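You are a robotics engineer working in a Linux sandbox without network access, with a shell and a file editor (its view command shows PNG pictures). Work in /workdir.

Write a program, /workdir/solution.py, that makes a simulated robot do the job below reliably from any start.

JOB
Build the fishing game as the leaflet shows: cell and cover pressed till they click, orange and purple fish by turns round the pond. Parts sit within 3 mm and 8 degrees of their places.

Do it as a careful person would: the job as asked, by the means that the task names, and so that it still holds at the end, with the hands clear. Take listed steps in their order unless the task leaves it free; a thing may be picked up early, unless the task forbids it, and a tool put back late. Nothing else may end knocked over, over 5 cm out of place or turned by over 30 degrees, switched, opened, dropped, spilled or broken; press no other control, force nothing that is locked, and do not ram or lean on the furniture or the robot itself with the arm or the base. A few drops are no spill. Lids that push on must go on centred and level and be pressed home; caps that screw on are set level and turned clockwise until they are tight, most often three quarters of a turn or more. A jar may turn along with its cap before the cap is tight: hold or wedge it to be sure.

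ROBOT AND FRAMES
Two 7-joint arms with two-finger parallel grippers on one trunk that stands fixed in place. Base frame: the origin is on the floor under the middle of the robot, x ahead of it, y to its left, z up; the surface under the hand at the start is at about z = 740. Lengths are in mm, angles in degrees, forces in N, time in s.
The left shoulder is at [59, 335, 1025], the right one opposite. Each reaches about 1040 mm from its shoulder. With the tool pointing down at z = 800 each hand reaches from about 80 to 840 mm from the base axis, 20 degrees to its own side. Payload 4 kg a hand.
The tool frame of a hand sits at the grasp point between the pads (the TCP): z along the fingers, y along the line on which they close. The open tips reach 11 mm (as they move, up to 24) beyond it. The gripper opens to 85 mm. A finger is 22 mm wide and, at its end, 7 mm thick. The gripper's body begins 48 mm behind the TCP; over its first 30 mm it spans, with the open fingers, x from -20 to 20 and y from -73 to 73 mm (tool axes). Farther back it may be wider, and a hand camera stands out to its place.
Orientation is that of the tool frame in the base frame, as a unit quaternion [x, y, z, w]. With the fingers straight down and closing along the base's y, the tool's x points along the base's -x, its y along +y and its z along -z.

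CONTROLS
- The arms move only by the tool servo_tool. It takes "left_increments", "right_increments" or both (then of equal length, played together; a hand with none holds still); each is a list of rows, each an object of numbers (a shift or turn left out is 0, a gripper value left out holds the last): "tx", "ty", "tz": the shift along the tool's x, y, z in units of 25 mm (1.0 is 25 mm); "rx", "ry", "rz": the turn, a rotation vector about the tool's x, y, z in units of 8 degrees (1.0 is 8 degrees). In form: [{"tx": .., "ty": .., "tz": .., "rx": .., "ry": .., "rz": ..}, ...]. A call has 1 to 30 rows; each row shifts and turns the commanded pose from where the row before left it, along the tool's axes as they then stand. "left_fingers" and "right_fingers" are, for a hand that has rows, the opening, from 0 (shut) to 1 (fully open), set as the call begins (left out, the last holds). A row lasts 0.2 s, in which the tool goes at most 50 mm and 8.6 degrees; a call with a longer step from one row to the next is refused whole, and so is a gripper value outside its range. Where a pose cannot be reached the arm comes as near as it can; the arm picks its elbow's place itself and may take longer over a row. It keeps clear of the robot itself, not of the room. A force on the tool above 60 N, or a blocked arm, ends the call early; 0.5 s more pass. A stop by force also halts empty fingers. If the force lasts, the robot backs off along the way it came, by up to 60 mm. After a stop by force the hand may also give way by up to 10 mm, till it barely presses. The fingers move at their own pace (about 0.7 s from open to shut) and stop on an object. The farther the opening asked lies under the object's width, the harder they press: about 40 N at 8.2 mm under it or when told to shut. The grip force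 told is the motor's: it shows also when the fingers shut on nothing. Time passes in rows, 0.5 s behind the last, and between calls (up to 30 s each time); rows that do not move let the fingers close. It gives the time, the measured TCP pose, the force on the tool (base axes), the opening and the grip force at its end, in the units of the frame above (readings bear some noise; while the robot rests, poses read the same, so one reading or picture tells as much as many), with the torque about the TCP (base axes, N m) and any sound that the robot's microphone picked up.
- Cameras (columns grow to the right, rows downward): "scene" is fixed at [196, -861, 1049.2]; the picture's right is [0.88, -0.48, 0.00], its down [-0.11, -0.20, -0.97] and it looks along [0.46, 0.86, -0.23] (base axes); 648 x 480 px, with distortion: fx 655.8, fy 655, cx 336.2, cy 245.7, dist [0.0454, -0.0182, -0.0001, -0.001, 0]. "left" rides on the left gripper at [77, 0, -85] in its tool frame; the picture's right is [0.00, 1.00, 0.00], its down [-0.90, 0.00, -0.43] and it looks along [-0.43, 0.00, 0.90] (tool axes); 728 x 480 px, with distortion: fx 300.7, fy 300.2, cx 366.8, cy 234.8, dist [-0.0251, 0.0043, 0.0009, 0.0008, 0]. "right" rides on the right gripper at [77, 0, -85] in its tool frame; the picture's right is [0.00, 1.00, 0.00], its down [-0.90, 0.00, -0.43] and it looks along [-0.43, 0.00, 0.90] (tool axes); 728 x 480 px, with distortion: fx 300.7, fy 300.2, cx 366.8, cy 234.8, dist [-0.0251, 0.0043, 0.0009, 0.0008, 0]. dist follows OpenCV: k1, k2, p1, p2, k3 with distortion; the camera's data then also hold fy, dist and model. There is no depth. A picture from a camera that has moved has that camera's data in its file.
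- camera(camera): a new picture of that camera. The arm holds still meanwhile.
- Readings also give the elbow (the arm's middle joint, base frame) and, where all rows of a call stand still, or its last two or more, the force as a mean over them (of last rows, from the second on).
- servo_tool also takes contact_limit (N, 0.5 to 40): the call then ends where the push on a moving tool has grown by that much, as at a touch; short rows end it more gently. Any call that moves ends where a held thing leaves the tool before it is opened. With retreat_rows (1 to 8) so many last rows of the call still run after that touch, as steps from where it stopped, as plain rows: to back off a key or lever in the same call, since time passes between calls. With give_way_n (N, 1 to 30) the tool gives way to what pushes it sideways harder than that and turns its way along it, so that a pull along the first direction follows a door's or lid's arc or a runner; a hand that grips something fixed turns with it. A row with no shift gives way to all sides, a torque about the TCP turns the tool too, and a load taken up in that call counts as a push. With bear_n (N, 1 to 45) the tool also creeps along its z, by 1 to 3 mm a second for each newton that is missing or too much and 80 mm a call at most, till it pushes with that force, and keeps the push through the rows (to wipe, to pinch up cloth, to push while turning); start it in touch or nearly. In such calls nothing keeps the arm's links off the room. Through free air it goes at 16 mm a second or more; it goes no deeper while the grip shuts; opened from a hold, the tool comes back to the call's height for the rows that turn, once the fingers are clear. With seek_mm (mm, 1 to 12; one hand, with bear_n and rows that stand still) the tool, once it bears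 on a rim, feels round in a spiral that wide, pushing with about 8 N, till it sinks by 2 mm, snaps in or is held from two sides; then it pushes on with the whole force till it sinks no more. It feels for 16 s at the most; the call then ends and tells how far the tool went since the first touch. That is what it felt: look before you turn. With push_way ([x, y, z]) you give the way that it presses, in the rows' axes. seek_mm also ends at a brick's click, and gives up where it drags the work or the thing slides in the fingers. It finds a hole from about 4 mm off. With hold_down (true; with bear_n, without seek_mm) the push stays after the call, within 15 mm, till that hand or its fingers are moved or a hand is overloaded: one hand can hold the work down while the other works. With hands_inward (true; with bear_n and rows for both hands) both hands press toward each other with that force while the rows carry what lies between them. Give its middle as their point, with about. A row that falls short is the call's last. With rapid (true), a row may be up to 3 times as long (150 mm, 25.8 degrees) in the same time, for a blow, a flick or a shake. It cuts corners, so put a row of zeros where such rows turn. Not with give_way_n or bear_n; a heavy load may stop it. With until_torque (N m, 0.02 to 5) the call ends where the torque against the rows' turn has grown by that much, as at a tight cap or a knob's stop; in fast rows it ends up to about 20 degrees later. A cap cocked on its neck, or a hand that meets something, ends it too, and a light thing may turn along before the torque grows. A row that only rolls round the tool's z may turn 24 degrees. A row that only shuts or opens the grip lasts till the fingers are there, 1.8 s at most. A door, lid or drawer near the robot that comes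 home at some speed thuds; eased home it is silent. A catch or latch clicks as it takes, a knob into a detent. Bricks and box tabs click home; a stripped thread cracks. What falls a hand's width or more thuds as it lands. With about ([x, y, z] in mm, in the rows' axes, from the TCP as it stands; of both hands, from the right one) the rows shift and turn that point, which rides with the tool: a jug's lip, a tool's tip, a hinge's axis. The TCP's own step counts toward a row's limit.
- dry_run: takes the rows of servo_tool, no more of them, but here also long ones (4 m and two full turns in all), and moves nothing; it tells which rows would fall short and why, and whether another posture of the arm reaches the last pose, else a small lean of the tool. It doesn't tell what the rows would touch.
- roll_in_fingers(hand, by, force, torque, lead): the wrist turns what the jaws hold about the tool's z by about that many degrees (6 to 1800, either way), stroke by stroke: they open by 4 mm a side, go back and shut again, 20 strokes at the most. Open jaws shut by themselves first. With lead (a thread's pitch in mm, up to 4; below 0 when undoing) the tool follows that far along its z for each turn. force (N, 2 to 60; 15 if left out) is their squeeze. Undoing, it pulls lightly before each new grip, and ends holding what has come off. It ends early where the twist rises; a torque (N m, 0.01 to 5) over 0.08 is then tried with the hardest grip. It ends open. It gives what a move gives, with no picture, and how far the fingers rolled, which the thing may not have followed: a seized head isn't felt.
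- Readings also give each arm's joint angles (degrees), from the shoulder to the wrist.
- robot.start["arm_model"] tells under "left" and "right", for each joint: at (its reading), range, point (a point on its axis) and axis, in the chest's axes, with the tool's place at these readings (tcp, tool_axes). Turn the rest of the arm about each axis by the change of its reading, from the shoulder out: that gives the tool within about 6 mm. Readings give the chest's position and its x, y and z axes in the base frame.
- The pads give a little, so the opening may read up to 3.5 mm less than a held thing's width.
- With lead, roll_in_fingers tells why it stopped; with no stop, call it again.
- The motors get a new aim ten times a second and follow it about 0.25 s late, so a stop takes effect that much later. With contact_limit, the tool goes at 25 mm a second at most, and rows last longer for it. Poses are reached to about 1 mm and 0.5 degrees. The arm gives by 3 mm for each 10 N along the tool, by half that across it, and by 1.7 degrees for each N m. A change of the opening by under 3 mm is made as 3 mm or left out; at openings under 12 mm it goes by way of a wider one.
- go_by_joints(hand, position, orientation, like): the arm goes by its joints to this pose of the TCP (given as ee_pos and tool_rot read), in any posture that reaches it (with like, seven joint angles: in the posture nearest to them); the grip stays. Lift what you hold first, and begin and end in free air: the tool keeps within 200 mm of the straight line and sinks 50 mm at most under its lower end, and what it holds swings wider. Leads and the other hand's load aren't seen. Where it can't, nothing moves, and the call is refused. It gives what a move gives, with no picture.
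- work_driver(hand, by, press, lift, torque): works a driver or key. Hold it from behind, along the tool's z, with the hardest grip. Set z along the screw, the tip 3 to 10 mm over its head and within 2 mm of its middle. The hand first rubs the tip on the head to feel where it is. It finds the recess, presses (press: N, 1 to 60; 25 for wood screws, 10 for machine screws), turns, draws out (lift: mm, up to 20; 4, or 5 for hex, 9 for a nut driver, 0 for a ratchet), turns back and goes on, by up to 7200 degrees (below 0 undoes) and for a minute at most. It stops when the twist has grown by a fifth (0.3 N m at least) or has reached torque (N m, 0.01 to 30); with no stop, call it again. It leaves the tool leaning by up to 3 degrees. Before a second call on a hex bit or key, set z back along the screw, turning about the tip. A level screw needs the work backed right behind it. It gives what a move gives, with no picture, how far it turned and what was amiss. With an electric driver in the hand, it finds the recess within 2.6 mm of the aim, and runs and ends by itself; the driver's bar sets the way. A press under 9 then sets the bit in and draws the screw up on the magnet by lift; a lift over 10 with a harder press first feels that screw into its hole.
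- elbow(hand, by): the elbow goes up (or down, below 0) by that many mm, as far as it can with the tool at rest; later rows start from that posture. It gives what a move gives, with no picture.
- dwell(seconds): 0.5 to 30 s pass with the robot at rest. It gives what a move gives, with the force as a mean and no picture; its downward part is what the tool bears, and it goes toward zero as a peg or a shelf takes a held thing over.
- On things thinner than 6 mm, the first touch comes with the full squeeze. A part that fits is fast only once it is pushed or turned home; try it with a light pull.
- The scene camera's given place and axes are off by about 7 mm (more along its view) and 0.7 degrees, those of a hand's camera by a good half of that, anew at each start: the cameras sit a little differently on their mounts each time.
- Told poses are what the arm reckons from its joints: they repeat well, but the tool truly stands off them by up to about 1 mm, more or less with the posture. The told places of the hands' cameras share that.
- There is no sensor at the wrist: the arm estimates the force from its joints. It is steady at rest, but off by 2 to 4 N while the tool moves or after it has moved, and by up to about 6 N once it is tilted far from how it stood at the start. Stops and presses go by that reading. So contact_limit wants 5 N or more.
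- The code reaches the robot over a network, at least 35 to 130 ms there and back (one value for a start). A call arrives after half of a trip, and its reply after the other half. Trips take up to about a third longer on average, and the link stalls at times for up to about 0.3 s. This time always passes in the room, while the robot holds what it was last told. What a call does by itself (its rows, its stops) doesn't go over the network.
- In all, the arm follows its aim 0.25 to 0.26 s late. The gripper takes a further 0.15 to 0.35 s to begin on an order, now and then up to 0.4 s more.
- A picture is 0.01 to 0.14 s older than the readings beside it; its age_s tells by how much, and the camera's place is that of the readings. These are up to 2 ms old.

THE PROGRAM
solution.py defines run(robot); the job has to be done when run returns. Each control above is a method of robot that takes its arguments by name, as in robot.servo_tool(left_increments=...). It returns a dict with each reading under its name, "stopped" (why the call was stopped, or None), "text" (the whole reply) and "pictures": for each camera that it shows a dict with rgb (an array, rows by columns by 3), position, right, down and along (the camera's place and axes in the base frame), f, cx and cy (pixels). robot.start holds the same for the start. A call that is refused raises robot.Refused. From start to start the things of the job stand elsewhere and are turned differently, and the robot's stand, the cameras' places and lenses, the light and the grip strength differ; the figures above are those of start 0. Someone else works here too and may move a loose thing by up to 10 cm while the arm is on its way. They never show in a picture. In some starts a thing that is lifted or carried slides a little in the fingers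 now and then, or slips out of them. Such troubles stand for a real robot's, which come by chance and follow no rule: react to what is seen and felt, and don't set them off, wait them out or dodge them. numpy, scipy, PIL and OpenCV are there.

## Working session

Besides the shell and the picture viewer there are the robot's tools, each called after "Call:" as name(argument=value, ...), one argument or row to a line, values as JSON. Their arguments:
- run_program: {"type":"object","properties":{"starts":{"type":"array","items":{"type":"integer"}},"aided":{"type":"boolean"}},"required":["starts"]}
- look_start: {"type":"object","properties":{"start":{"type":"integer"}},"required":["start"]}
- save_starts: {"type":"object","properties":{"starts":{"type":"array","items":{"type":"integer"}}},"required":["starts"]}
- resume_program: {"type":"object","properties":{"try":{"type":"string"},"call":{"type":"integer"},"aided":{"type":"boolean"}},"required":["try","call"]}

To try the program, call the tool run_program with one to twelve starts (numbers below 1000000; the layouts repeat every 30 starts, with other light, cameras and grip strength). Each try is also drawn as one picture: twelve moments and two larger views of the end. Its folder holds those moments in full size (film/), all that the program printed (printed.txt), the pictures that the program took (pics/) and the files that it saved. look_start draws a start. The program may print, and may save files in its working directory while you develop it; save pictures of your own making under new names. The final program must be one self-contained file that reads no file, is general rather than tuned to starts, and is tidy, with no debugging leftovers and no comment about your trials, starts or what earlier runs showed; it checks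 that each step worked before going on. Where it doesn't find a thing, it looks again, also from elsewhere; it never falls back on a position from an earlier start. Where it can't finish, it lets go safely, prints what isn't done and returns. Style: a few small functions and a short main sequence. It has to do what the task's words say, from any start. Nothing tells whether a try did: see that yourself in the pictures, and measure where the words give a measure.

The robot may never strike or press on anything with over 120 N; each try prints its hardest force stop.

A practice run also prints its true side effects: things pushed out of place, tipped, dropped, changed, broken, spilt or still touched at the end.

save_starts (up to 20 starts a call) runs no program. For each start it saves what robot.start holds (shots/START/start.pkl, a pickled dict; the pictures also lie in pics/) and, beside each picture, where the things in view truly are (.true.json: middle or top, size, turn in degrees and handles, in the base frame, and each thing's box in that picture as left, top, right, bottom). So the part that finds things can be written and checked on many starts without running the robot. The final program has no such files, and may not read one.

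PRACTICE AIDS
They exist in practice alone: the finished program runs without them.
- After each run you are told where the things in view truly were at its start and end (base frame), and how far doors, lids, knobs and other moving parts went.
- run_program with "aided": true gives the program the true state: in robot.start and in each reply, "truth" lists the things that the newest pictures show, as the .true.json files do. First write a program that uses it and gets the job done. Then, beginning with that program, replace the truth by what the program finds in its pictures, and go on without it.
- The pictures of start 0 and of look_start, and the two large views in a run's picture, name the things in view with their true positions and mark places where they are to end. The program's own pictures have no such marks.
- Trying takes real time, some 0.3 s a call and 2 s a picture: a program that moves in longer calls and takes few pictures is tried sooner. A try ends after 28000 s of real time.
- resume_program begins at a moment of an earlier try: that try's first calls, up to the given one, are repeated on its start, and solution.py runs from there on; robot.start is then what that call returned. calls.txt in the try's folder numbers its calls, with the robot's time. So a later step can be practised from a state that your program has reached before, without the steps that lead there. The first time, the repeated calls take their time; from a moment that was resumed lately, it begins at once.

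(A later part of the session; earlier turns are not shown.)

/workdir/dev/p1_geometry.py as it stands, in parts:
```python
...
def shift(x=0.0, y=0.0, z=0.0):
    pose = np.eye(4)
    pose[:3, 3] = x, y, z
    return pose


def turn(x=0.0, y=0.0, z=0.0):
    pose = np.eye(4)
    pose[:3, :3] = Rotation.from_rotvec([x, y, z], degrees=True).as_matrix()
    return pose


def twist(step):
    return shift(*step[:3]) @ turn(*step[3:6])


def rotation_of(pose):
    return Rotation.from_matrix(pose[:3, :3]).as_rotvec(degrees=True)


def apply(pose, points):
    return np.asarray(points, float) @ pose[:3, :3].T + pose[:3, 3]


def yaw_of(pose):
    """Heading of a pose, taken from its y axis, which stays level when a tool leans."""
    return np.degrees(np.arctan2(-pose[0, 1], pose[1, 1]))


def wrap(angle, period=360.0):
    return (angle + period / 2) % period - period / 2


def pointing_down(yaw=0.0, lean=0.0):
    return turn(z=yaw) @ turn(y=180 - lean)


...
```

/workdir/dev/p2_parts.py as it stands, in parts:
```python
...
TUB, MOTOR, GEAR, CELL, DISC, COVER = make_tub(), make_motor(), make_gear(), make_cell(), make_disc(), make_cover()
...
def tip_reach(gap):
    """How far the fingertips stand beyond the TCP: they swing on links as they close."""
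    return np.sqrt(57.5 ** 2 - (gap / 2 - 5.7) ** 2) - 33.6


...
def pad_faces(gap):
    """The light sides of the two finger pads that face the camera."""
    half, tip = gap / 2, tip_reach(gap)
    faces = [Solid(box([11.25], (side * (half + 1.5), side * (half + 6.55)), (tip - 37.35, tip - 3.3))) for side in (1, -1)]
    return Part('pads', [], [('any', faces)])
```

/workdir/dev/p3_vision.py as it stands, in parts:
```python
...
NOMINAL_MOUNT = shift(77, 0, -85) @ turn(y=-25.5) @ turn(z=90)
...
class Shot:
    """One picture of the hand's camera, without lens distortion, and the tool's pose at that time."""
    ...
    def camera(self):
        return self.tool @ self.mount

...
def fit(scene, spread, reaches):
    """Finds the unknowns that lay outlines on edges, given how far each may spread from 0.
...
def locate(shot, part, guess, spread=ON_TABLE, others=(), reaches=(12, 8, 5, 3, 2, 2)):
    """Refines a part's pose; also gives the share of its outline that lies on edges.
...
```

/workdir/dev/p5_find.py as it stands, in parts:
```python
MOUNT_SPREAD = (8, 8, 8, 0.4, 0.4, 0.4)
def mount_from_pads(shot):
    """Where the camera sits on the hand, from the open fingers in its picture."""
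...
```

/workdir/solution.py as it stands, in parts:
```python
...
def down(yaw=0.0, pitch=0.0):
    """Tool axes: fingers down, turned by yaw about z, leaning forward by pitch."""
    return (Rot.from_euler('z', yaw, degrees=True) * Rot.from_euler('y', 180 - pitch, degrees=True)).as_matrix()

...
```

```bash
cd /workdir; cat dev/p3_vision.py dev/p4_hand.py dev/p5_find.py
```

```text
# ---------------------------------------------------------------- seeing

NOMINAL_MOUNT = shift(77, 0, -85) @ turn(y=-25.5) @ turn(z=90)
COLOURS = ('green', 'blue', 'yellow', 'red', 'purple')
ON_TABLE = (20, 20, 0.4, 0.05, 0.05, 20)


class Shot:
    """One picture of the hand's camera, without lens distortion, and the tool's pose at that time."""

    def __init__(self, picture, tool, gap, mount):
        self.tool, self.gap, self.mount = tool, gap, mount
        self.focal = np.array([picture['f'], picture.get('fy', picture['f'])])
        self.centre = np.array([picture['cx'], picture['cy']])
        matrix = np.array([[self.focal[0], 0, self.centre[0]], [0, self.focal[1], self.centre[1]], [0, 0, 1]])
        self.rgb = cv2.undistort(picture['rgb'], matrix, np.array(picture.get('dist', np.zeros(5))))
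        r, g, b = cv2.GaussianBlur(self.rgb.astype(np.float32), (0, 0), 0.7).transpose(2, 0, 1)
        grey = (r + g + b) / 3
        self.channels = {'green': g - (r + b) / 2, 'blue': b - (r + g) / 2, 'yellow': (g - b) / 1.5, 'red': (r - g) / 1.5,
                         'purple': (r + b) / 2 - g, 'unlit': -b, 'light': np.minimum(r, b), 'dark': -grey, 'any': grey}
        self.fingers = finger_solids(gap)

    @property
    def camera(self):
        return self.tool @ self.mount

    def project(self, view, points):
        seen = apply(view, points)
        return seen[:, :2] / seen[:, 2:].clip(1) * self.focal + self.centre

    def read(self, channel, pixels):
        return map_coordinates(self.channels[channel], [pixels[..., 1], pixels[..., 0]], order=1, mode='nearest')


def trace(shot, solid, view):
    """Points along a solid's outline in the picture, with their outward normals there."""
    pixels = shot.project(view, solid.points)
    first = cv2.convexHull(pixels.astype(np.float32), returnPoints=False).ravel()
    last = np.roll(first, -1)
    run = pixels[last] - pixels[first]
    length = norm(run, axis=1) + 1e-9
    ends = length.cumsum()
    along = np.arange(0.5, ends[-1], np.clip(ends[-1] / 150, 1.5, 5))
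    k = np.searchsorted(ends, along)
    back = ((ends[k] - along) / length[k])[:, None]
    return solid.points[first[k]] * back + solid.points[last[k]] * (1 - back), run[k, ::-1] * (1, -1) / length[k, None]


def visible_outline(shot, part, solids, view, blockers):
    """The traced points that neither the part itself nor the blockers (solids, view) hide."""
    eye, found = inv(view)[:3, 3], []
    for solid in solids:
        points, normals = trace(shot, solid, view)
        hidden = (abs(shot.project(view, points) - shot.centre) > shot.centre - 12).any(axis=1)
        for other in part.solids:
            hidden |= other.blocks(eye, points, -0.3)
        for other in solids:
            if other is not solid and np.ptp(other.points, axis=0).all():
                hidden |= other.blocks(eye, points, -0.1, reach=3)
        for others, their_view in blockers:
            for other in others:
                hidden |= other.blocks(inv(their_view)[:3, 3], apply(inv(their_view) @ view, points), 1.2)
        found.append(np.c_[points, normals][~hidden])
    return np.hsplit(np.vstack(found), [3])


def nearest_edges(shot, channel, pixels, normals, reach):
    """Looks along each normal for the channel's edge; gives its pixel, and whether there is one."""
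    steps = np.arange(-reach - 1, reach + 1.1, 0.5)
    line = pixels[:, None] + steps[:, None] * normals[:, None]
    profile = shot.read(channel, line)
    if channel in COLOURS and reach > 3:    # from afar, shading inside the part must not count as an edge
        profile *= 100 / (shot.read('any', line) + 10)
    drop, steps = profile[:, :-2] - profile[:, 2:], steps[1:-1]
    drop = abs(drop) if channel == 'any' else drop
    before, peak, after, steps = drop[:, :-2], drop[:, 1:-1], drop[:, 2:], steps[1:-1]
    strength = peak * (peak > 3.5) * (peak >= before) * (peak >= after) * (1 - 0.3 * (steps / reach) ** 2)
    offsets = steps + 0.25 * (before - after) / np.minimum(before - 2 * peak + after, -1e-9)
    offset = np.take_along_axis(offsets, strength.argmax(axis=1)[:, None], axis=1)
    return pixels + offset * normals, strength.any(axis=1)


def fit(scene, spread, reaches):
    """Finds the unknowns that lay outlines on edges, given how far each may spread from 0.

    scene(unknowns) lists (shot, part, view, blockers). Gives the unknowns, and for each
    entry of the scene its outlines' counts of points on an edge and points in view.
    """
    spread, x = np.array(spread, float), np.zeros(len(spread))
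    for reach in reaches:
        matches = []
        for entry, (shot, part, view, blockers) in enumerate(scene(x)):
            for channel, solids in part.outlines:
                points, normals = visible_outline(shot, part, solids, view, blockers)
                edges, found = nearest_edges(shot, channel, shot.project(view, points), normals, reach)
                matches.append((entry, points[found], edges[found], normals[found], len(found)))

        def misses(x):
            entries = scene(x)
            return [((entries[i][0].project(entries[i][2], points) - edges) * normals).sum(axis=1)
                    for i, points, edges, normals, _ in matches]

        miss = np.concatenate(misses(x))
        slope = np.stack([(np.concatenate(misses(x + 0.01 * e)) - miss) / 0.01 for e in np.eye(len(x))], axis=1)
        step = np.zeros(len(x))
        for _ in range(6):
            weight = 1 / (1 + ((miss + slope @ step) / max(0.5, reach / 5)) ** 2)
            step = -np.linalg.solve(slope.T * weight @ slope + np.diag(spread ** -2), slope.T * weight @ miss + x / spread ** 2)
        x = x + step
    counts = [[] for _ in scene(x)]
    for (entry, *_, in_view), miss in zip(matches, misses(x)):
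        counts[entry].append(((abs(miss) < 1.2).sum(), in_view))
    return x, [np.array(c) for c in counts]


def locate(shot, part, guess, spread=ON_TABLE, others=(), reaches=(12, 8, 5, 3, 2, 2)):
    """Refines a part's pose; also gives the share of its outline that lies on edges.

    others lists the (part, pose) that may hide it.
    """
    to_camera = inv(shot.camera)
    blockers = [(shot.fingers, inv(shot.mount))] + [(other.solids, to_camera @ pose) for other, pose in others]
    x, (counts,) = fit(lambda x: [(shot, part, to_camera @ guess @ twist(x), blockers)], spread, reaches)
    on_edge, in_view = counts.sum(axis=0)
    return guess @ twist(x), on_edge / max(in_view, 40)


# ---------------------------------------------------------------- moving

class Trouble(Exception):
    """A step went wrong in a way that looking again may mend."""


class Hand:
    def __init__(self, robot, side):
        self.robot, self.side = robot, side
        self.mount = NOMINAL_MOUNT
        self.note(robot.start)

    def note(self, reply):
        self.reply = reply
        self.pose = shift(*reply[self.side + '_ee_pos'])
        self.pose[:3, :3] = Rotation.from_quat(reply[self.side + '_tool_rot']).as_matrix()
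        self.gap = reply[self.side + '_finger_gap']
        return reply['stopped']

    def servo(self, rows, gap=None, **options):
        if gap is not None:
            options[self.side + '_fingers'] = float(np.clip(gap / 85, 0, 1))
        return self.note(self.robot.servo_tool(**{self.side + '_increments': rows}, **options))

    def rows_to(self, goal, pace):
        way = inv(self.pose) @ goal
        spin = rotation_of(way)
        count = int(max(norm(way[:3, 3]) / pace, norm(spin) / 7)) + 1
        steps = [np.r_[turn(*(-spin * i / count))[:3, :3] @ way[:3, 3] / 25, spin / 8] / count for i in range(count)]
        return [dict(zip(('tx', 'ty', 'tz', 'rx', 'ry', 'rz'), step.tolist())) for step in steps]

    def move(self, goal, gap=None, pace=35.0, rest=0, **options):
        """Goes straight to a pose, pace mm a row; gives why it stopped early, if it did."""
        rows = self.rows_to(goal, pace) + [{}] * rest
        for first in range(0, len(rows), 30):
            stopped = self.servo(rows[first:first + 30], gap, **options)
            if stopped:
                return stopped

    def set_gap(self, gap):
        self.servo([{}] * 5, gap)

    def shoot(self):
        picture = self.robot.camera(camera=self.side)['pictures'][self.side]
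        axes = np.c_[picture['right'], picture['down'], picture['along']]
        self.pose[:3, :3] = Rotation.from_matrix(axes @ NOMINAL_MOUNT[:3, :3].T).as_matrix()
        return Shot(picture, self.pose.copy(), self.gap, self.mount)


MOUNT_SPREAD = (8, 8, 8, 0.4, 0.4, 0.4)


def mount_from_pads(shot):
    """Where the camera sits on the hand, from the open fingers in its picture."""
    pads, view = pad_faces(shot.gap), inv(NOMINAL_MOUNT)
    points, normals = visible_outline(shot, pads, pads.outlines[0][1], view, [])
    offsets = box(np.arange(-13, 14), np.arange(-13, 14), np.arange(-24, 25, 1.5))
    pixels = shot.project(np.eye(4), (apply(view, points[::5]) - offsets[:, None]).reshape(-1, 3)).reshape(len(offsets), -1, 2)
    inside, outside = (np.log(shot.read('any', pixels + side * normals[::5]) + 10) for side in (-2.5, 2.5))
    rough = NOMINAL_MOUNT @ shift(*offsets[abs(inside - outside).clip(0, 0.5).sum(axis=1).argmax()])
    x, (counts,) = fit(lambda x: [(shot, pads, inv(rough @ twist(x)), [])], MOUNT_SPREAD, (4, 3, 2, 2))
    return rough @ twist(x), counts[0, 0] / counts[0, 1]
```

```bash
cd /workdir; cat dev/t_cal.py dev/dbg_draw.py; cat shots/0/pics/000_right.true.json | head -c 5000
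```

```text
exec(''.join(open(f).read() for f in ['p1_geometry.py','p2_parts.py','p3_vision.py']))
import pickle,time
np.set_printoptions(precision=2, suppress=True, linewidth=170)
o=pickle.load(open('../runs/005_start24/explore.pkl','rb'))
for mode in ('reading','camera'):
    S={}
    for n,p,tp,tR,g in o:
        if n[:3] not in('box','pon','fin'): continue
        C=shift(*p['position']); C[:3,:3]=Rotation.from_matrix(np.c_[p['right'],p['down'],p['along']]).as_matrix(); T=C@inv(NOMINAL_MOUNT)
        if mode=='reading': T[:3,3]=tp
        S[n]=Shot(p,T,g,NOMINAL_MOUNT@twist([-2.8,2.2,11.5,0,0,0]))
    M0=S[n if n in S else 'fing0'].mount; T0=shift(573,-121,741)@turn(z=-104.7)@shift(-28)
    def run(tubs,pads):
        def scene(x):
            M=M0@twist(x[:6]); T=T0@twist([*x[6:9],0,0,x[9]])
            return [(S[n],TUB,inv(S[n].tool@M)@T,[(S[n].fingers,inv(M))]) for n in tubs]+[(S[n],PF[n],inv(M),[]) for n in pads]
        PF={n:pad_faces(S[n].gap) for n in pads}
        t=time.time(); x,c=fit(scene,[8,8,8,.4,.4,.4,5,5,5,5],(5,3,2,2)); print(mode,len(tubs),len(pads),x,np.array([a[0,0]/a[0,1] for a in c[:8]]),round(time.time()-t,1)); return x
    allv=[n for n in S if n[0]!='f']
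    x=run(allv,[])
    M=M0@twist(x[:6]); T=T0@twist([*x[6:9],0,0,x[9]]); E=[]
    for n in allv:
        S[n].mount=M; p,s=locate(S[n],TUB,T,(20,20,20,.05,.05,20),reaches=(3,2,2)); d=inv(T@shift(100))@p@shift(100); E.append(np.r_[d[:3,3],yaw_of(d)])
    print('   per view sd',np.std(E,0),'max',np.abs(E).max(0))
    run([],['fing85','fing12']); run([],['fing85']); run(['pond_0_0'],['pond_0_0']); v=['pond_0_0','pond_-90_0','pond_0_30']; run(v,v)
exec(open('dbg_draw.py').read())
ims=[]
for n in ('box_0_25','box_-90_-25'):
    p,s=locate(S[n],TUB,T,(20,20,20,.05,.05,20),reaches=(3,2,2)); ims.append(overlay(S[n],[(TUB,p,[])],1.4)[100:600]); print(s)
cv2.imwrite('../v/a.png',np.vstack(ims))
def overlay(shot, items, z=2):
    """items: (part, pose, others)"""
    im = cv2.resize(shot.rgb[:, :, ::-1], None, fx=z, fy=z, interpolation=cv2.INTER_CUBIC)
    tc = inv(shot.camera)
    for part, pose, others in items:
        view = tc @ pose
        bl = [(shot.fingers, inv(shot.mount))] + [(o.solids, tc @ p) for o, p in others]
        for ch, solids in part.outlines:
            pts, n = visible_outline(shot, part, solids, view, bl)
            if not len(pts): continue
            uv = shot.project(view, pts); e, ok = nearest_edges(shot, ch, uv, n, 2)
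            ok = ok & (np.abs(((e - uv) * n).sum(1)) < 1.2)
            for p, k in zip(uv, ok):
                cv2.circle(im, tuple(np.round(((p + .5) * z - .5) * 16).astype(int).tolist()), 12, (255, 255, 0) if k else (255, 0, 255), -1, cv2.LINE_AA, 4)
    return im
{"time_s": 0.0, "things": [{"name": "game tub", "centre": [569.0, -133.0, 755.0], "size": [201.0, 141.0, 30.0], "yaw": -108.0, "tilt": 0, "foot_top_z": [740.0, 770.0], "box": [399, 103, 600, 248]}, {"name": "game motor", "centre": [494.0, -293.0, 748.0], "size": [47.0, 20.0, 15.0], "yaw": -22.0, "tilt": 0, "foot_top_z": [740.0, 755.0], "box": [340, 72, 369, 126]}, {"name": "drive gear", "centre": [497.0, -359.0, 747.0], "size": [24.0, 24.0, 14.0], "yaw": -84.0, "tilt": 0, "foot_top_z": [740.0, 754.0], "box": [270, 89, 299, 119]}, {"name": "pond disc", "centre": [582.0, 128.0, 754.0], "size": [130.0, 132.0, 28.0], "yaw": -90.0, "tilt": 0, "foot_top_z": [740.0, 768.0], "box": [661, 128, 744, 244]}, {"name": "orange fish", "centre": [730.0, 140.0, 759.0], "size": [24.0, 24.0, 31.0], "yaw": -140.0, "tilt": 0, "foot_top_z": [744.0, 775.0], "box": [677, 295, 711, 319]}, {"name": "purple fish", "centre": [730.0, 8.0, 759.0], "size": [24.0, 24.0, 31.0], "yaw": -115.0, "tilt": 0, "foot_top_z": [744.0, 775.0], "box": [578, 294, 606, 319]}, {"name": "orange fish", "centre": [730.0, 96.0, 759.0], "size": [24.0, 24.0, 31.0], "yaw": -90.0, "tilt": 0, "foot_top_z": [744.0, 775.0], "box": [645, 295, 676, 318]}, {"name": "purple fish", "centre": [730.0, -36.0, 759.0], "size": [24.0, 24.0, 31.0], "yaw": -65.0, "tilt": 0, "foot_top_z": [744.0, 775.0], "box": [545, 294, 572, 319]}, {"name": "orange fish", "centre": [730.0, 52.0, 759.0], "size": [24.0, 24.0, 31.0], "yaw": -40.0, "tilt": 0, "foot_top_z": [744.0, 775.0], "box": [612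, 294, 641, 318]}, {"name": "purple fish", "centre": [730.0, -80.0, 759.0], "size": [24.0, 24.0, 31.0], "yaw": -15.0, "tilt": 0, "foot_top_z": [744.0, 775.0], "box": [512, 295, 536, 317]}, {"name": "red cell", "centre": [666.0, -439.0, 747.0], "size": [14.0, 50.0, 14.0], "yaw": -115.0, "tilt": 0, "foot_top_z": [740.0, 754.0], "box": [223, 235, 245, 274]}, {"name": "motor cover", "centre": [673.0, -319.0, 750.0], "size": [59.0, 86.0, 20.0], "yaw": -92.0, "tilt": 0, "foot_top_z": [740.0, 760.0], "box": [306, 226, 358, 296]}, {"name": "black lever", "centre": [575.0, 289.0, 763.0], "size": [27.0, 6.0, 17.0], "yaw": -90.0, "tilt": 0, "foot_top_z": [754.0, 771.0]}, {"name": "white plunger", "centre": [575.0, 340.0, 757.0], "size": [30.0, 8.0, 7.0], "yaw": 90.0, "tilt": 0, "foot_top_z": [753.0, 760.0]}, {"name": "labelled cover", "centre": [675.0, 315.0, 754.0], "size": [110.0, 24.0, 9.0], "yaw": -90.0, "tilt": 0, "foot_top_z": [750.0, 759.0]}, {"name": "fishing game leaflet", "centre": [896.0, -96.0, 873.0], "size": [420.0, 193.0, 265.0], "yaw": -85.0, "tilt": 0, "foot_top_z": [740.0, 1005.0], "box": [341, 325, 678, 485]}]}
```

View /workdir/start0/pics/000_scene.png

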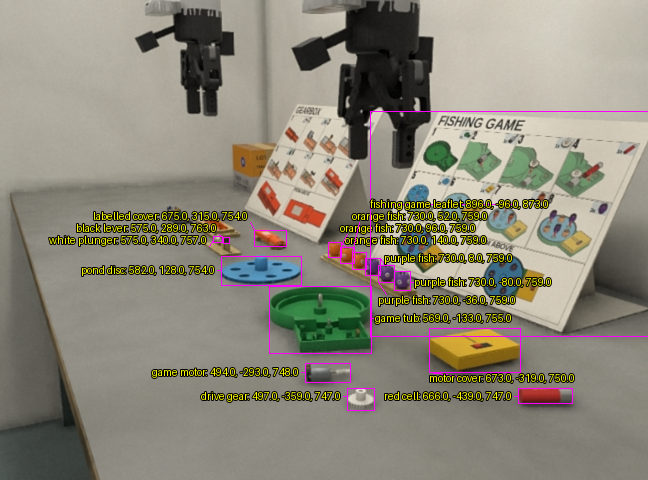

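View /workdir/start0/pics/000_right.png

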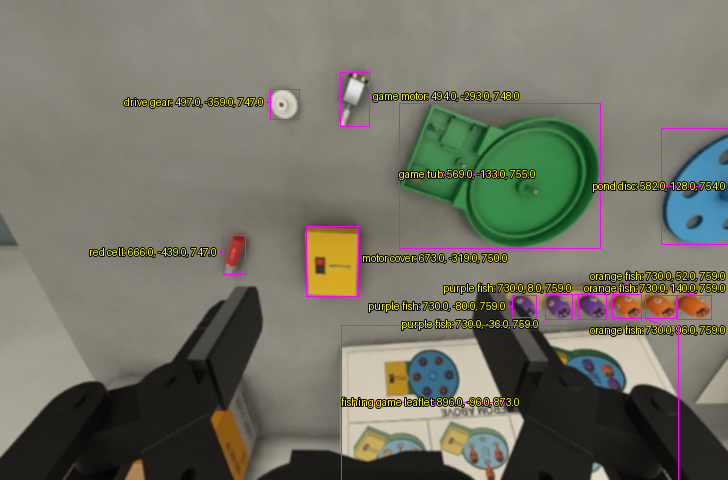

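```bash
cd /workdir; ls -la v | tail -50; cat solution.py | head -80; ls runs/005_start24 runs/006_start24
```

```text
total 37384
drwxr-xr-x 2 agent agent    4096 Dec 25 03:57 .
drwxr-xr-x 8 agent agent    4096 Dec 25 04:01 ..
-rw-r--r-- 1 agent agent 1088827 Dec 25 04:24 a.png
-rw-r--r-- 1 agent agent  472033 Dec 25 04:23 b.png
-rw-r--r-- 1 agent agent 1171728 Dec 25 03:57 e_box-90.png
-rw-r--r-- 1 agent agent 1177917 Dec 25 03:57 e_box.png
-rw-r--r-- 1 agent agent 1138442 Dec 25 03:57 e_box90.png
-rw-r--r-- 1 agent agent 1170842 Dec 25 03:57 e_box_top.png
-rw-r--r-- 1 agent agent 1058633 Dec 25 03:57 e_cover.png
-rw-r--r-- 1 agent agent 1160408 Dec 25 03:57 e_disc.png
-rw-r--r-- 1 agent agent 1182418 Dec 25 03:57 e_fish.png
-rw-r--r-- 1 agent agent 1479155 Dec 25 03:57 e_leaf865_-140.png
-rw-r--r-- 1 agent agent 1383982 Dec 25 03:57 e_leaf865_-230.png
-rw-r--r-- 1 agent agent 1444523 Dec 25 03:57 e_leaf865_-50.png
-rw-r--r-- 1 agent agent 1359690 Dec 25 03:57 e_leaf865_40.png
-rw-r--r-- 1 agent agent 1489501 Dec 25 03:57 e_leaf945_-140.png
-rw-r--r-- 1 agent agent 1415728 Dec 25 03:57 e_leaf945_-230.png
-rw-r--r-- 1 agent agent 1518374 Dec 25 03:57 e_leaf945_-50.png
-rw-r--r-- 1 agent agent 1404306 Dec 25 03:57 e_leaf945_40.png
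-rw-r--r-- 1 agent agent 1328123 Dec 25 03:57 e_leaf_low1.png
-rw-r--r-- 1 agent agent 1392235 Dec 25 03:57 e_leaf_low2.png
-rw-r--r-- 1 agent agent 1390415 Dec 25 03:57 e_leaflet.png
-rw-r--r-- 1 agent agent 1071337 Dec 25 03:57 e_motor.png
-rw-r--r-- 1 agent agent 1085166 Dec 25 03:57 e_motor90.png
-rw-r--r-- 1 agent agent 1228714 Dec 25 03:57 e_pond.png
-rw-r--r-- 1 agent agent 5417769 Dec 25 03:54 m.png
-rw-r--r-- 1 agent agent 4205810 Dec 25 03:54 m2.png
import numpy as np, cv2, pickle, json
from scipy.spatial.transform import Rotation as Rot

def down(yaw=0.0, pitch=0.0):
    """Tool axes: fingers down, turned by yaw about z, leaning forward by pitch."""
    return (Rot.from_euler('z', yaw, degrees=True) * Rot.from_euler('y', 180 - pitch, degrees=True)).as_matrix()

class Arm:
    def __init__(s, robot, side):
        s.robot, s.side = robot, side
        s.take(robot.start)
    def take(s, r):
        s.r = r
        s.p = np.array(r[s.side + '_ee_pos'], float)
        s.R = Rot.from_quat(r[s.side + '_tool_rot']).as_matrix()
        s.F = np.array(r[s.side + '_force'], float)
        s.gap = r[s.side + '_finger_gap']
        return r
    def rows(s, p, R, step=40., turn=7., n=None):
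        rv = Rot.from_matrix(s.R.T @ R).as_rotvec()
        d = np.asarray(p, float) - s.p
        n = n or int(max(1, np.ceil(np.linalg.norm(d) / step), np.ceil(np.degrees(np.linalg.norm(rv)) / turn)))
        out = []
        for i in range(n):
            Ri = s.R @ Rot.from_rotvec(rv * i / n).as_matrix()
            t = Ri.T @ d / n / 25
            w = np.degrees(rv) / n / 8
            out.append(dict(zip(('tx', 'ty', 'tz', 'rx', 'ry', 'rz'), map(float, (*t, *w)))))
        return out
    def servo(s, rows, gap=None, **kw):
        a = {s.side + '_increments': rows}
        if gap is not None: a[s.side + '_fingers'] = float(np.clip(gap / 85., 0, 1))
        return s.take(s.robot.servo_tool(**a, **kw))
    def go(s, p, R=None, gap=None, step=40., turn=7., **kw):
        R = s.R if R is None else R
        rows = s.rows(p, R, step, turn)
        for i in range(0, len(rows), 30):
            r = s.servo(rows[i:i + 30], gap, **kw)
            if r['stopped']: print('STOP', r['stopped']); break
        return r
    def pic(s):
        return s.robot.camera(camera=s.side)
    def view(s, target, dist, yaw=0., pitch=0., gap=None):
        R = down(yaw, pitch)
        al = R @ np.array([-0.4292, 0, 0.9032])
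        cam = np.asarray(target, float) - dist * al
        s.go(cam - R @ np.array([77, 0, -85.]), R, gap)
        return s.pic()

def run(robot):
    R = Arm(robot, 'right'); L = Arm(robot, 'left')
    out = []
    def show(tag): print(tag, R.p, np.round(Rot.from_matrix(down().T @ R.R).as_rotvec(degrees=True), 1), R.r['right_joint angles'], R.F, R.gap, R.r['time'], R.r['stopped'])
    def touch(xy, gap):
        R.go([*xy, 790], down(), gap); R.servo([{}] * 3); show('above')
        R.go([*xy, 748], down(), step=2, contact_limit=6); show('touch')
        R.servo([{}] * 3); show('rest'); p = R.pic()['pictures']['right']
        T = np.c_[p['right'], p['down'], p['along']]
        print('   by camera', p['position'] - R.R @ [77, 0, -85]); out.append((p, R.p, R.R, R.gap))
        for i in range(3): R.servo([{'tz': -0.6 / 25}, {}, {}]); show('  back')
        R.go([*xy, 820], down())
    touch([450, -80], 25)
    touch([450, -80], 85)
    touch([560, -430], 25)
    R.go([600, -300, 1050], down())
    like = [-24, 45, -50, 75, -135, -75, -30]
    try:
        R.take(robot.go_by_joints(hand='right', position=[600, -300, 1050], orientation=[0, 1, 0, 0], like=like)); show('flip'); print(R.r['text'][:300])
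    except robot.Refused as e: print('refused', e)
    print(robot.dry_run(right_increments=R.rows([680, -430, 770], down(45), n=1))['text'])
    pickle.dump(out, open('explore.pkl', 'wb'))
runs/005_start24:
calls.txt
explore.pkl
film
film.png
pics
printed.txt
solution.py

runs/006_start24:
calls.txt
explore.pkl
film
film.png
pics
printed.txt
solution.py
```

View /workdir/v/e_leaflet.png

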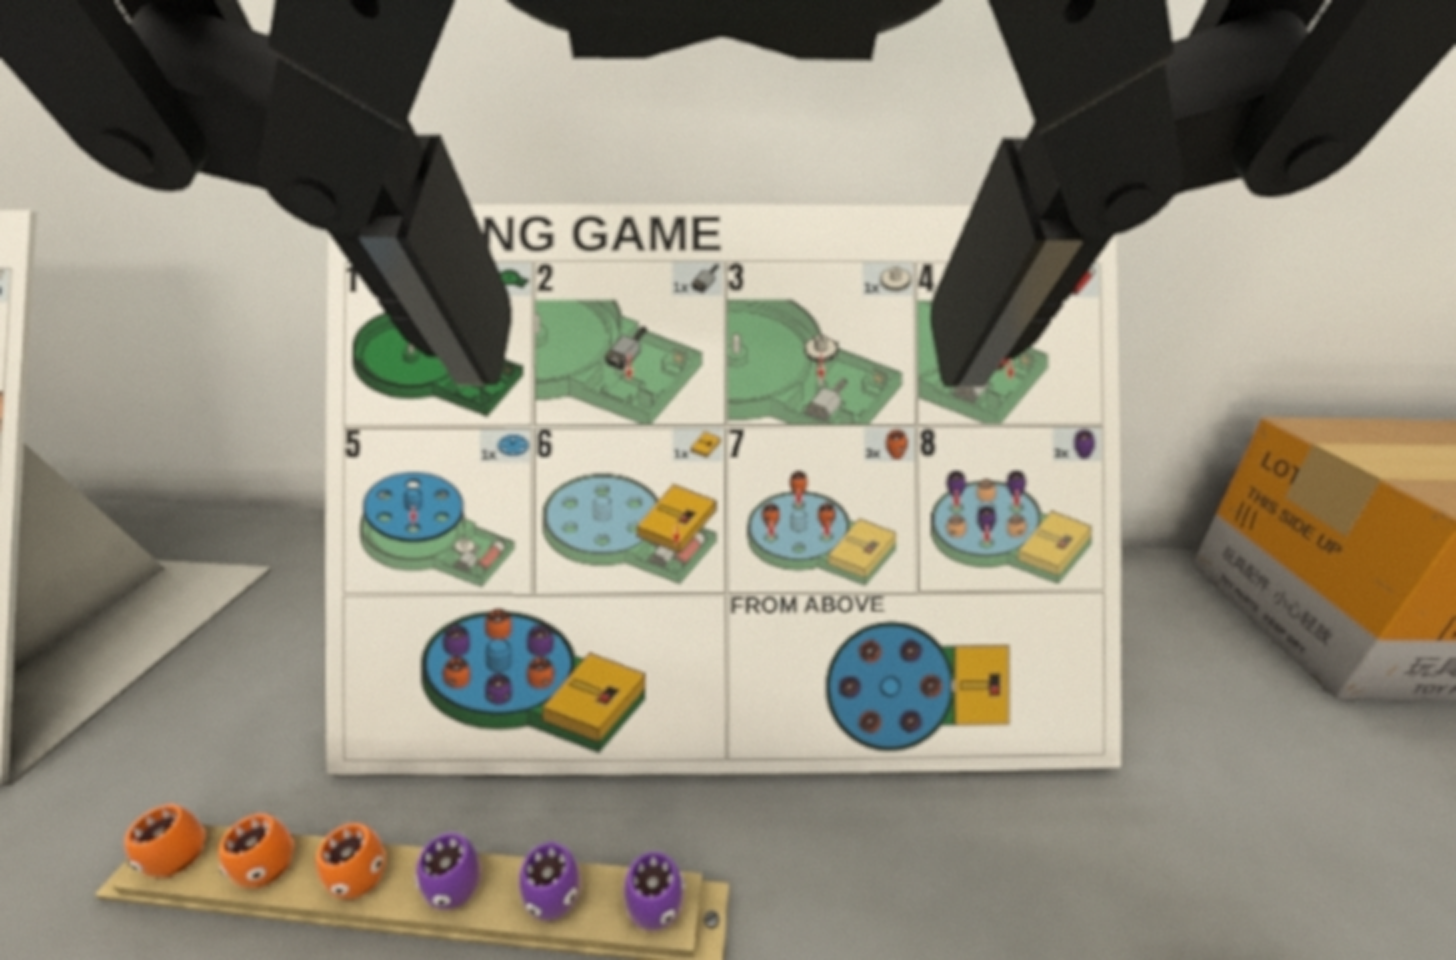

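View /workdir/v/e_box.png

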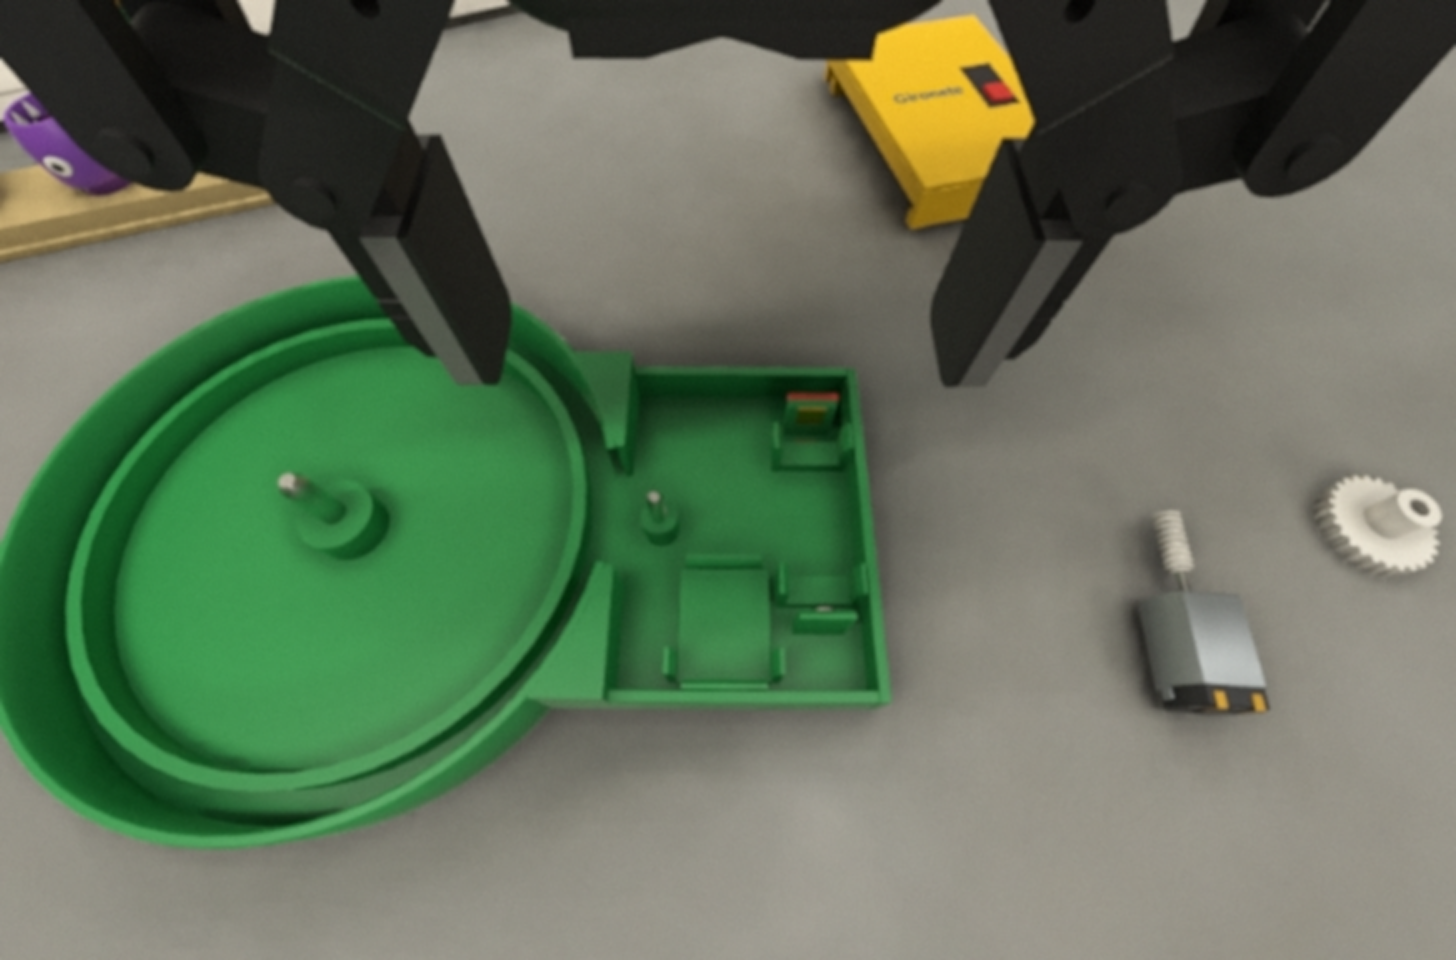

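```bash
cd /workdir/dev; cat > p4_hand.py <<'EOF'
# ---------------------------------------------------------------- moving

YAW_RANGE = (-135, 205)     # of the tool, with the wrist flipped


class Trouble(Exception):
    """A step went wrong in a way that looking again may mend."""


def heading(pose):
    """The tool's yaw, counted through the range that the wrist can turn."""
    return wrap(yaw_of(pose) - np.mean(YAW_RANGE)) + np.mean(YAW_RANGE)


def raised(pose, height):
    return shift(z=max(0, height - pose[2, 3])) @ pose


def rows_along(path, pace):
    rows = []
    for start, end in zip(path, path[1:]):
        way = inv(start) @ end
        spin = rotation_of(way)
        count = int(max(norm(way[:3, 3]) / pace, norm(spin) / 7)) + 1
        for i in range(count):
            step = np.r_[turn(*(-spin * i / count))[:3, :3] @ way[:3, 3] / 25, spin / 8] / count
            rows.append(dict(zip(('tx', 'ty', 'tz', 'rx', 'ry', 'rz'), step.tolist())))
    return rows


class Hand:
    def __init__(self, robot, side):
        self.robot, self.side = robot, side
        self.mount = NOMINAL_MOUNT
        self.note(robot.start)

    def note(self, reply):
        self.reply = reply
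        self.pose = shift(*reply[self.side + '_ee_pos'])
        self.pose[:3, :3] = Rotation.from_quat(reply[self.side + '_tool_rot']).as_matrix()
        self.gap = reply[self.side + '_finger_gap']
        return reply['stopped']

    def servo(self, rows, gap=None, **options):
        """Plays the rows; gives why they stopped early, if they did."""
        if gap is not None:
            options[self.side + '_fingers'] = float(np.clip(gap / 85, 0, 1))
        for first in range(0, len(rows), 30):
            stopped = self.note(self.robot.servo_tool(**{self.side + '_increments': rows[first:first + 30]}, **options))
            if stopped:
                return stopped

    def move(self, *path, gap=None, pace=30.0, rest=0, **options):
        return self.servo(rows_along([self.pose, *path], pace) + [{}] * rest, gap, **options)

    def travel(self, goal, height, gap=None):
        """Goes up to that height, across the way that the wrist can turn, and down."""
        path = [goal]
        swing = heading(goal) - heading(self.pose)
        if norm((goal - self.pose)[:2, 3]) > 12 or abs(swing) > 15:
            up, over = raised(self.pose, height), raised(goal, height)
            midway = shift(*(up + over)[:3, 3] / 2) @ pointing_down(heading(up) + swing / 2)
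            path = [up, midway, over, goal] if abs(swing) > 150 else [up, over, goal]
        stopped = self.move(*path, gap=gap, rest=2)
        if stopped:
            raise Trouble(stopped)

    def set_gap(self, gap):
        self.servo([{}] * 5, gap)

    def shoot(self):
        picture = self.robot.camera(camera=self.side)['pictures'][self.side]
        axes = np.c_[picture['right'], picture['down'], picture['along']]
        self.pose[:3, :3] = Rotation.from_matrix(axes @ NOMINAL_MOUNT[:3, :3].T).as_matrix()
        return Shot(picture, self.pose.copy(), self.gap, self.mount)


EOF
cat > x1.py <<'EOF'
import pickle
np.set_printoptions(precision=2, suppress=True, linewidth=170)
LOG=[]
def P(pose): return np.r_[pose[:3,3], rotation_of(pose)]
def TP(pose): return np.r_[pose[:3,3], yaw_of(pose)]
def show(hand, tag):
    r=hand.reply
    extra={k:v for k,v in r.items() if not k.startswith(('left','right','chest')) and k not in ('text','truth','pictures','time','stopped','arm_model')}
    print(f"[{r['time']:.1f}] {tag}", TP(hand.pose), 'F', r['right_force'], 'gap', hand.gap, r['right_finger_force'], r['stopped'] and r['stopped'][:90], extra or '')
TRUTH={}
def note_truth(reply):
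    t=reply.get('truth') or []
    if isinstance(t,dict): t=t['things']
    fish=[]
    for th in t:
        if 'fish' in th['name'] and 'leaf' not in th['name']: fish.append(th)
        else: TRUTH[th['name']]=th
    TRUTH['fish']=fish
NAMES={'tub':'game tub','motor':'game motor','gear':'drive gear','cell':'red cell','disc':'pond disc','cover':'motor cover'}
def seed(part):
    th=TRUTH[NAMES[part.name]]; x,y,z=th['centre']; p=shift(x,y,741)@turn(z=th['yaw'])
    return p@{'tub':shift(-30),'motor':shift(-10.7),'cell':turn(z=90)}.get(part.name,np.eye(4))
def tell(part):
    th=TRUTH[NAMES[part.name]]; t=TRUTH['game tub']; T=shift(*t['centre'][:2],740)@turn(z=t['yaw'])@shift(-30)
    print('   TRUTH',part.name,th['centre'],th['yaw'],'tilt',th['tilt'],th['foot_top_z'],'in tub',apply(inv(T),[th['centre']])[0],th['yaw']-t['yaw'],'tub',t['centre'],t['yaw'])
def shoot(hand, tag):
    reply=hand.robot.camera(camera='right'); note_truth(reply)
    picture = reply['pictures']['right']
    axes = np.c_[picture['right'], picture['down'], picture['along']]
    hand.pose[:3, :3] = Rotation.from_matrix(axes @ NOMINAL_MOUNT[:3, :3].T).as_matrix()
    LOG.append((tag,picture,hand.pose.copy(),hand.gap,hand.mount.copy(),dict(TRUTH)))
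    return Shot(picture, hand.pose.copy(), hand.gap, hand.mount)
def viewpoint(target, distance, yaw=0, lean=0):
    return shift(*target) @ pointing_down(yaw, lean) @ NOMINAL_MOUNT @ shift(z=-distance) @ inv(NOMINAL_MOUNT) @ np.eye(4) if False else \
        shift(*(np.array(target) - apply(pointing_down(yaw, lean) @ NOMINAL_MOUNT, [0, 0, distance]))) @ pointing_down(yaw, lean)

def calibrate(hand, tub):
    shots=[]
    for yaw,lean,d in ((-45,0,200),(45,25,200),(135,0,200)):
        hand.travel(viewpoint(apply(tub,[35,0,10]),d,yaw,lean),830); shots.append(shoot(hand,'cal'))
        if len(shots)==1: tub,s=locate(shots[0],TUB,tub); print('tub',TP(tub),s)
    pads=pad_faces(hand.gap); M0=hand.mount
    def scene(x):
        M=M0@twist(x[:6]); T=tub@twist([*x[6:9],0,0,x[9]])
        return [(s,TUB,inv(s.tool@M)@T,[(s.fingers,inv(M))]) for s in shots]+[(s,pads,inv(M),[]) for s in shots]
    x,c=fit(scene,[*MOUNT_SPREAD,5,5,5,5],(8,5,3,2,2))
    print('cal',x,[round(a[0,0]/a[0,1],2) for a in c]); hand.mount=M0@twist(x[:6]); print('mount',P(inv(NOMINAL_MOUNT)@hand.mount))
    return tub@twist([*x[6:9],0,0,x[9]])

def pick(hand, part, pose, opening, others=()):
    grip=part.grip@shift(z=-tip_reach(part.width))
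    for h in (60,):
        hand.travel(shift(z=h)@pose@grip,830,gap=85)
        s=shoot(hand,'pick '+part.name); pose,sup=locate(s,part,pose,others=others); print('located',part.name,TP(pose),round(sup,2)); tell(part)
    goal=pose@grip
    hand.move(shift(z=22)@goal,gap=part.width+opening,rest=3,pace=15); show(hand,'near')
    s=shoot(hand,'near '+part.name); pose,sup=locate(s,part,pose,others=others,reaches=(5,3,2,2)); print('located',part.name,TP(pose),round(sup,2)); goal=pose@grip
    hand.move(shift(z=8)@goal,pace=5,contact_limit=8)
    hand.move(goal,pace=3,contact_limit=8); show(hand,'down'); print('   err',(hand.pose-goal)[:3,3])
    hand.set_gap(max(0,part.width-9)); show(hand,'shut')
    held=inv(hand.pose)@pose
    hand.move(shift(z=40)@hand.pose,pace=10,rest=2); show(hand,'lifted')
    s=shoot(hand,'held '+part.name); p,sup=locate(s,part,hand.pose@held,(2,2,2,2,2,3),reaches=(5,3,2,2)); print('in hand vs expected',P(inv(held)@inv(hand.pose)@p),'vs nominal',P(grip@inv(hand.pose)@p),round(sup,2)); tell(part)
    return inv(hand.pose)@p

def place(hand, part, held, tub, fitted, deeper=3.0):
    seat=tub@part.seat
    hand.travel(shift(z=part.entry+18)@seat@inv(held),830)
    s=shoot(hand,'over '+part.name)
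    p,sup=locate(s,part,hand.pose@held,(2,2,2,2,2,3),reaches=(5,3,2,2)); print('in hand change',P(inv(held)@inv(hand.pose)@p),round(sup,2)); held=inv(hand.pose)@p
    t,sup=locate(s,TUB,tub,others=[(part,p)]+[(q,tub@q.seat) for q in fitted],reaches=(8,5,3,2,2)); print('tub change',P(inv(tub)@t),round(sup,2)); tub=t
    goal=tub@part.seat@inv(held)
    hand.move(shift(z=part.entry+8)@goal,pace=4,rest=1); print('   err',(hand.pose-goal)[:3,3])
    hand.move(shift(z=part.entry+2)@goal,pace=3,rest=1); print('   err',(hand.pose-goal)[:3,3]); show(hand,'entry')
    hand.move(shift(z=-deeper)@goal,pace=1.5,contact_limit=6); show(hand,'placed'); print('   part in tub',P(inv(tub)@hand.pose@held))
    hand.servo([{}]*3); show(hand,'rest'); print('   part in tub',P(inv(tub)@hand.pose@held))
    shoot(hand,'down '+part.name); tell(part)
    hand.set_gap(part.width+5); show(hand,'open')
    hand.move(shift(z=35)@hand.pose,pace=8); hand.set_gap(85)
    return check(hand,part,tub,fitted)

def check(hand,part,tub,fitted):
    s=shoot(hand,'after '+part.name); tell(part)
    t,sup=locate(s,TUB,tub,others=[(q,tub@q.seat) for q in fitted+[part]],reaches=(8,5,3,2,2)); print('tub change',P(inv(tub)@t),round(sup,2)); tub=t
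    p,sup=locate(s,part,tub@part.seat,(2,2,3,3,3,3),others=[(q,tub@q.seat) for q in fitted],reaches=(8,5,3,2,2)); print('SEATED',part.name,P(inv(part.seat)@inv(tub)@p),round(sup,2))
    return tub

def press(hand, goal, force):
    hand.travel(shift(z=15)@goal,800,gap=0); hand.set_gap(0)
    hand.move(shift(z=-2)@goal,pace=2,contact_limit=6); show(hand,'touch'); print('   over goal',(hand.pose-goal)[:3,3])
    for f in force:
        hand.servo([{}]*8,bear_n=f); show(hand,'bear %d'%f); print('   over goal',(hand.pose-goal)[:3,3]); 
        if 'click' in hand.reply['text']: print(hand.reply['text']); break
    hand.move(shift(z=35)@goal,pace=10); hand.set_gap(85)

def run(robot):
    try: body(robot)
    finally: pickle.dump(LOG,open('log.pkl','wb'))

def body(robot):
    note_truth(robot.start)
    left,hand=Hand(robot,'left'),Hand(robot,'right')
    hand.mount,s=mount_from_pads(shoot(hand,'start')); print('pads',P(inv(NOMINAL_MOUNT)@hand.mount),s)
    left.move(shift(480,300,1050)@pointing_down())
    hand.move(shift(560,-300,1050)@pointing_down())
    hand.note(robot.go_by_joints(hand='right',position=[560,-300,1050],orientation=[0,1,0,0],like=[-24,45,-50,75,-135,-75,-30])); show(hand,'flip')
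    tub=calibrate(hand,seed(TUB)); print('tub',TP(tub)); tell(TUB)
    fitted=[]
    for part,opening in ((MOTOR,10),(GEAR,12),(CELL,12),(DISC,14),(COVER,14)):
        pose=seed(part); pose[2,3]=tub[2,3]
        if part is GEAR: pose=shift(*pose[:3,3])@turn(z=yaw_of(tub))
        if part is DISC: pose=pose@turn(z=60*round((yaw_of(tub)-yaw_of(pose))/60))
        held=pick(hand,part,pose,opening)
        tub=place(hand,part,held,tub,fitted,deeper=-1 if part is CELL else 6)
        if part is CELL:
            press(hand,tub@part.seat@shift(z=14)@pointing_down()@shift(z=-tip_reach(0)),(8,12,16,20,25,30)); tub=check(hand,part,tub,fitted)
        if part is COVER:
            press(hand,tub@part.seat@shift(-4,0,18.4)@pointing_down(90)@shift(z=-tip_reach(0)),(8,12,16,20,25,30)); tub=check(hand,part,tub,fitted)
        fitted.append(part)
    hand.travel(viewpoint(apply(tub,[35,0,10]),220),830); shoot(hand,'end')
EOF
cat p1_geometry.py p2_parts.py p3_vision.py p4_hand.py p5_find.py x1.py > ../solution.py; cd ..; python -c "import solution"
```

```text
(no output)
```

Call:
run_program(
  starts=[0],
  aided=true,
)

```text
start 0: the program ran to its end; ended at 222 s after 136 calls; force stops 0; side effects: none; picture: runs/007_start0/film.png
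truly, at the start (base frame, mm): game tub middle [569.0, -133.0, 755.0], turned -108.0 degrees; game motor middle [494.0, -293.0, 748.0], turned -22.0 degrees; drive gear middle [497.0, -359.0, 747.0], turned -84.0 degrees; pond disc middle [582.0, 128.0, 754.0], turned -90.0 degrees; orange fish middle [730.0, 140.0, 759.0], turned -140.0 degrees; purple fish middle [730.0, 8.0, 759.0], turned -115.0 degrees; orange fish middle [730.0, 96.0, 759.0], turned -90.0 degrees; purple fish middle [730.0, -36.0, 759.0], turned -65.0 degrees; orange fish middle [730.0, 52.0, 759.0], turned -40.0 degrees; purple fish middle [730.0, -80.0, 759.0], turned -15.0 degrees; red cell middle [666.0, -439.0, 747.0], turned -115.0 degrees; motor cover middle [673.0, -319.0, 750.0], turned -92.0 degrees; black lever middle [575.0, 289.0, 763.0], turned -90.0 degrees; white plunger middle [575.0, 340.0, 757.0], turned 90.0 degrees; labelled cover middle [675.0, 315.0, 754.0], turned -90.0 degrees; fishing game leaflet middle [896.0, -96.0, 873.0], turned -85.0 degrees
truly, at the end (base frame, mm): game tub middle [513.0, -60.0, 755.0], turned -106.0 degrees; drive gear middle [553.0, -181.0, 747.0], turned -84.0 degrees; pond disc middle [577.0, -107.0, 769.0], turned -109.0 degrees; orange fish middle [730.0, 140.0, 759.0], turned -140.0 degrees; purple fish middle [730.0, 8.0, 759.0], turned -115.0 degrees; orange fish middle [730.0, 96.0, 759.0], turned -90.0 degrees; purple fish middle [730.0, -36.0, 759.0], turned -65.0 degrees; orange fish middle [730.0, 52.0, 759.0], turned -40.0 degrees; purple fish middle [730.0, -80.0, 759.0], turned -15.0 degrees; motor cover middle [545.0, -202.0, 751.0], turned -101.0 degrees; black lever middle [575.0, 289.0, 763.0], turned -90.0 degrees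; white plunger middle [575.0, 340.0, 757.0], turned 90.0 degrees; fishing game leaflet middle [896.0, -96.0, 873.0], turned -85.0 degrees; labelled cover middle [675.0, 315.0, 754.0], turned -90.0 degrees; open housing middle [615.0, 480.0, 754.0], turned -90.0 degrees
 -0.23 -0.08  0.31] 1.0
   TRUTH cover [673.0, -318.0, 790.0] -92.0 tilt 0 [780.0, 800.0] in tub [233.9  224.92  50.  ] 14.0 tub [513.0, -60.0, 755.0] -106.0
in hand change [-0.01 -0.19  0.21 -0.09 -0.14 -0.09] 0.98
tub change [-3.74 -1.41  0.   -0.    0.    1.39] 0.06
   err [ 0.4  -0.22 15.08]
   err [-0.4   0.28  9.38]
[186.3] entry [ 545.9  -201.7   790.5   -13.55] F [1.0, -1.4, -2.1] gap 59.1 40.0 None 
[189.1] placed [ 546.4  -201.5   781.3   -13.33] F [0.3, -0.1, -1.9] gap 59.1 39.7 stopped in row 11 (right hand): the force on the tool changed by as much as was asked; the {'stopped in row 11 (right hand)': "the force on the tool changed by as much as was asked; the commanded pose now lies on the row's line, as far along as the tool got"}
   part in tub [99.86 -0.16 10.58 -0.28  0.47  0.37]
[190.3] rest [ 546.5  -201.5   781.7   -13.44] F [0.9, 0.2, -1.5] gap 59.1 39.0 None 
   part in tub [99.88  0.12 10.98  0.08  0.4   0.25]
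   TRUTH cover [547.0, -201.0, 760.0] -103.0 tilt 1 [749.0, 771.0] in tub [156.17  71.55  20.  ] 3.0 tub [513.0, -60.0, 755.0] -106.0
[192.3] open [ 546.1  -202.2   781.7   -13.44] F [1.5, 0.5, -2.0] gap 64.0 0.0 None 
   TRUTH cover [545.0, -202.0, 755.0] -103.0 tilt 11 [739.0, 770.0] in tub [157.68  69.9   15.  ] 3.0 tub [513.0, -60.0, 755.0] -106.0
tub change [ 0.43  0.35  0.04 -0.   -0.   -0.28] 0.19
SEATED cover [-1.58 -2.08 -4.52 -0.73 10.44  0.62] 0.99
[202.3] touch [ 548.1 -198.7  790.5  -13.9] F [1.7, -0.4, -0.4] gap 0.0 25.3 None 
   over goal [ 0.79 -0.27 -2.73]
[204.5] bear 8 [ 549.1  -198.    789.5   -13.89] F [1.5, -0.9, 7.2] gap 0.0 29.7 None 
   over goal [ 1.79  0.43 -3.73]
[206.8] bear 12 [ 549.3  -197.9   789.4   -13.89] F [1.0, -0.7, 11.4] gap 0.0 29.4 None 
   over goal [ 1.99  0.53 -3.83]
[209.0] bear 16 [ 549.8  -196.9   789.3   -13.89] F [0.8, -0.6, 16.4] gap 0.0 29.6 None 
   over goal [ 2.49  1.53 -3.93]
[211.3] bear 20 [ 550.3  -196.4   789.2   -13.89] F [1.1, -0.9, 19.8] gap 0.0 29.8 None 
   over goal [ 2.99  2.03 -4.03]
[213.5] bear 25 [ 551.1  -196.1   788.9   -13.78] F [0.0, -0.4, 24.9] gap 0.0 30.0 None 
   over goal [ 3.79  2.33 -4.33]
[215.8] bear 30 [ 551.4  -196.1   788.8   -13.78] F [-1.0, -0.9, 28.7] gap 0.0 30.2 None 
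   over goal [ 4.09  2.33 -4.43]
   TRUTH cover [545.0, -202.0, 751.0] -101.0 tilt 3 [740.0, 763.0] in tub [157.68  69.9   11.  ] 5.0 tub [513.0, -60.0, 755.0] -106.0
tub change [ 2.31 -2.9  -0.09  0.   -0.    1.37] 0.2
SEATED cover [-3.19 -1.82 -7.43 -0.79  3.18  0.84] 1.0
```

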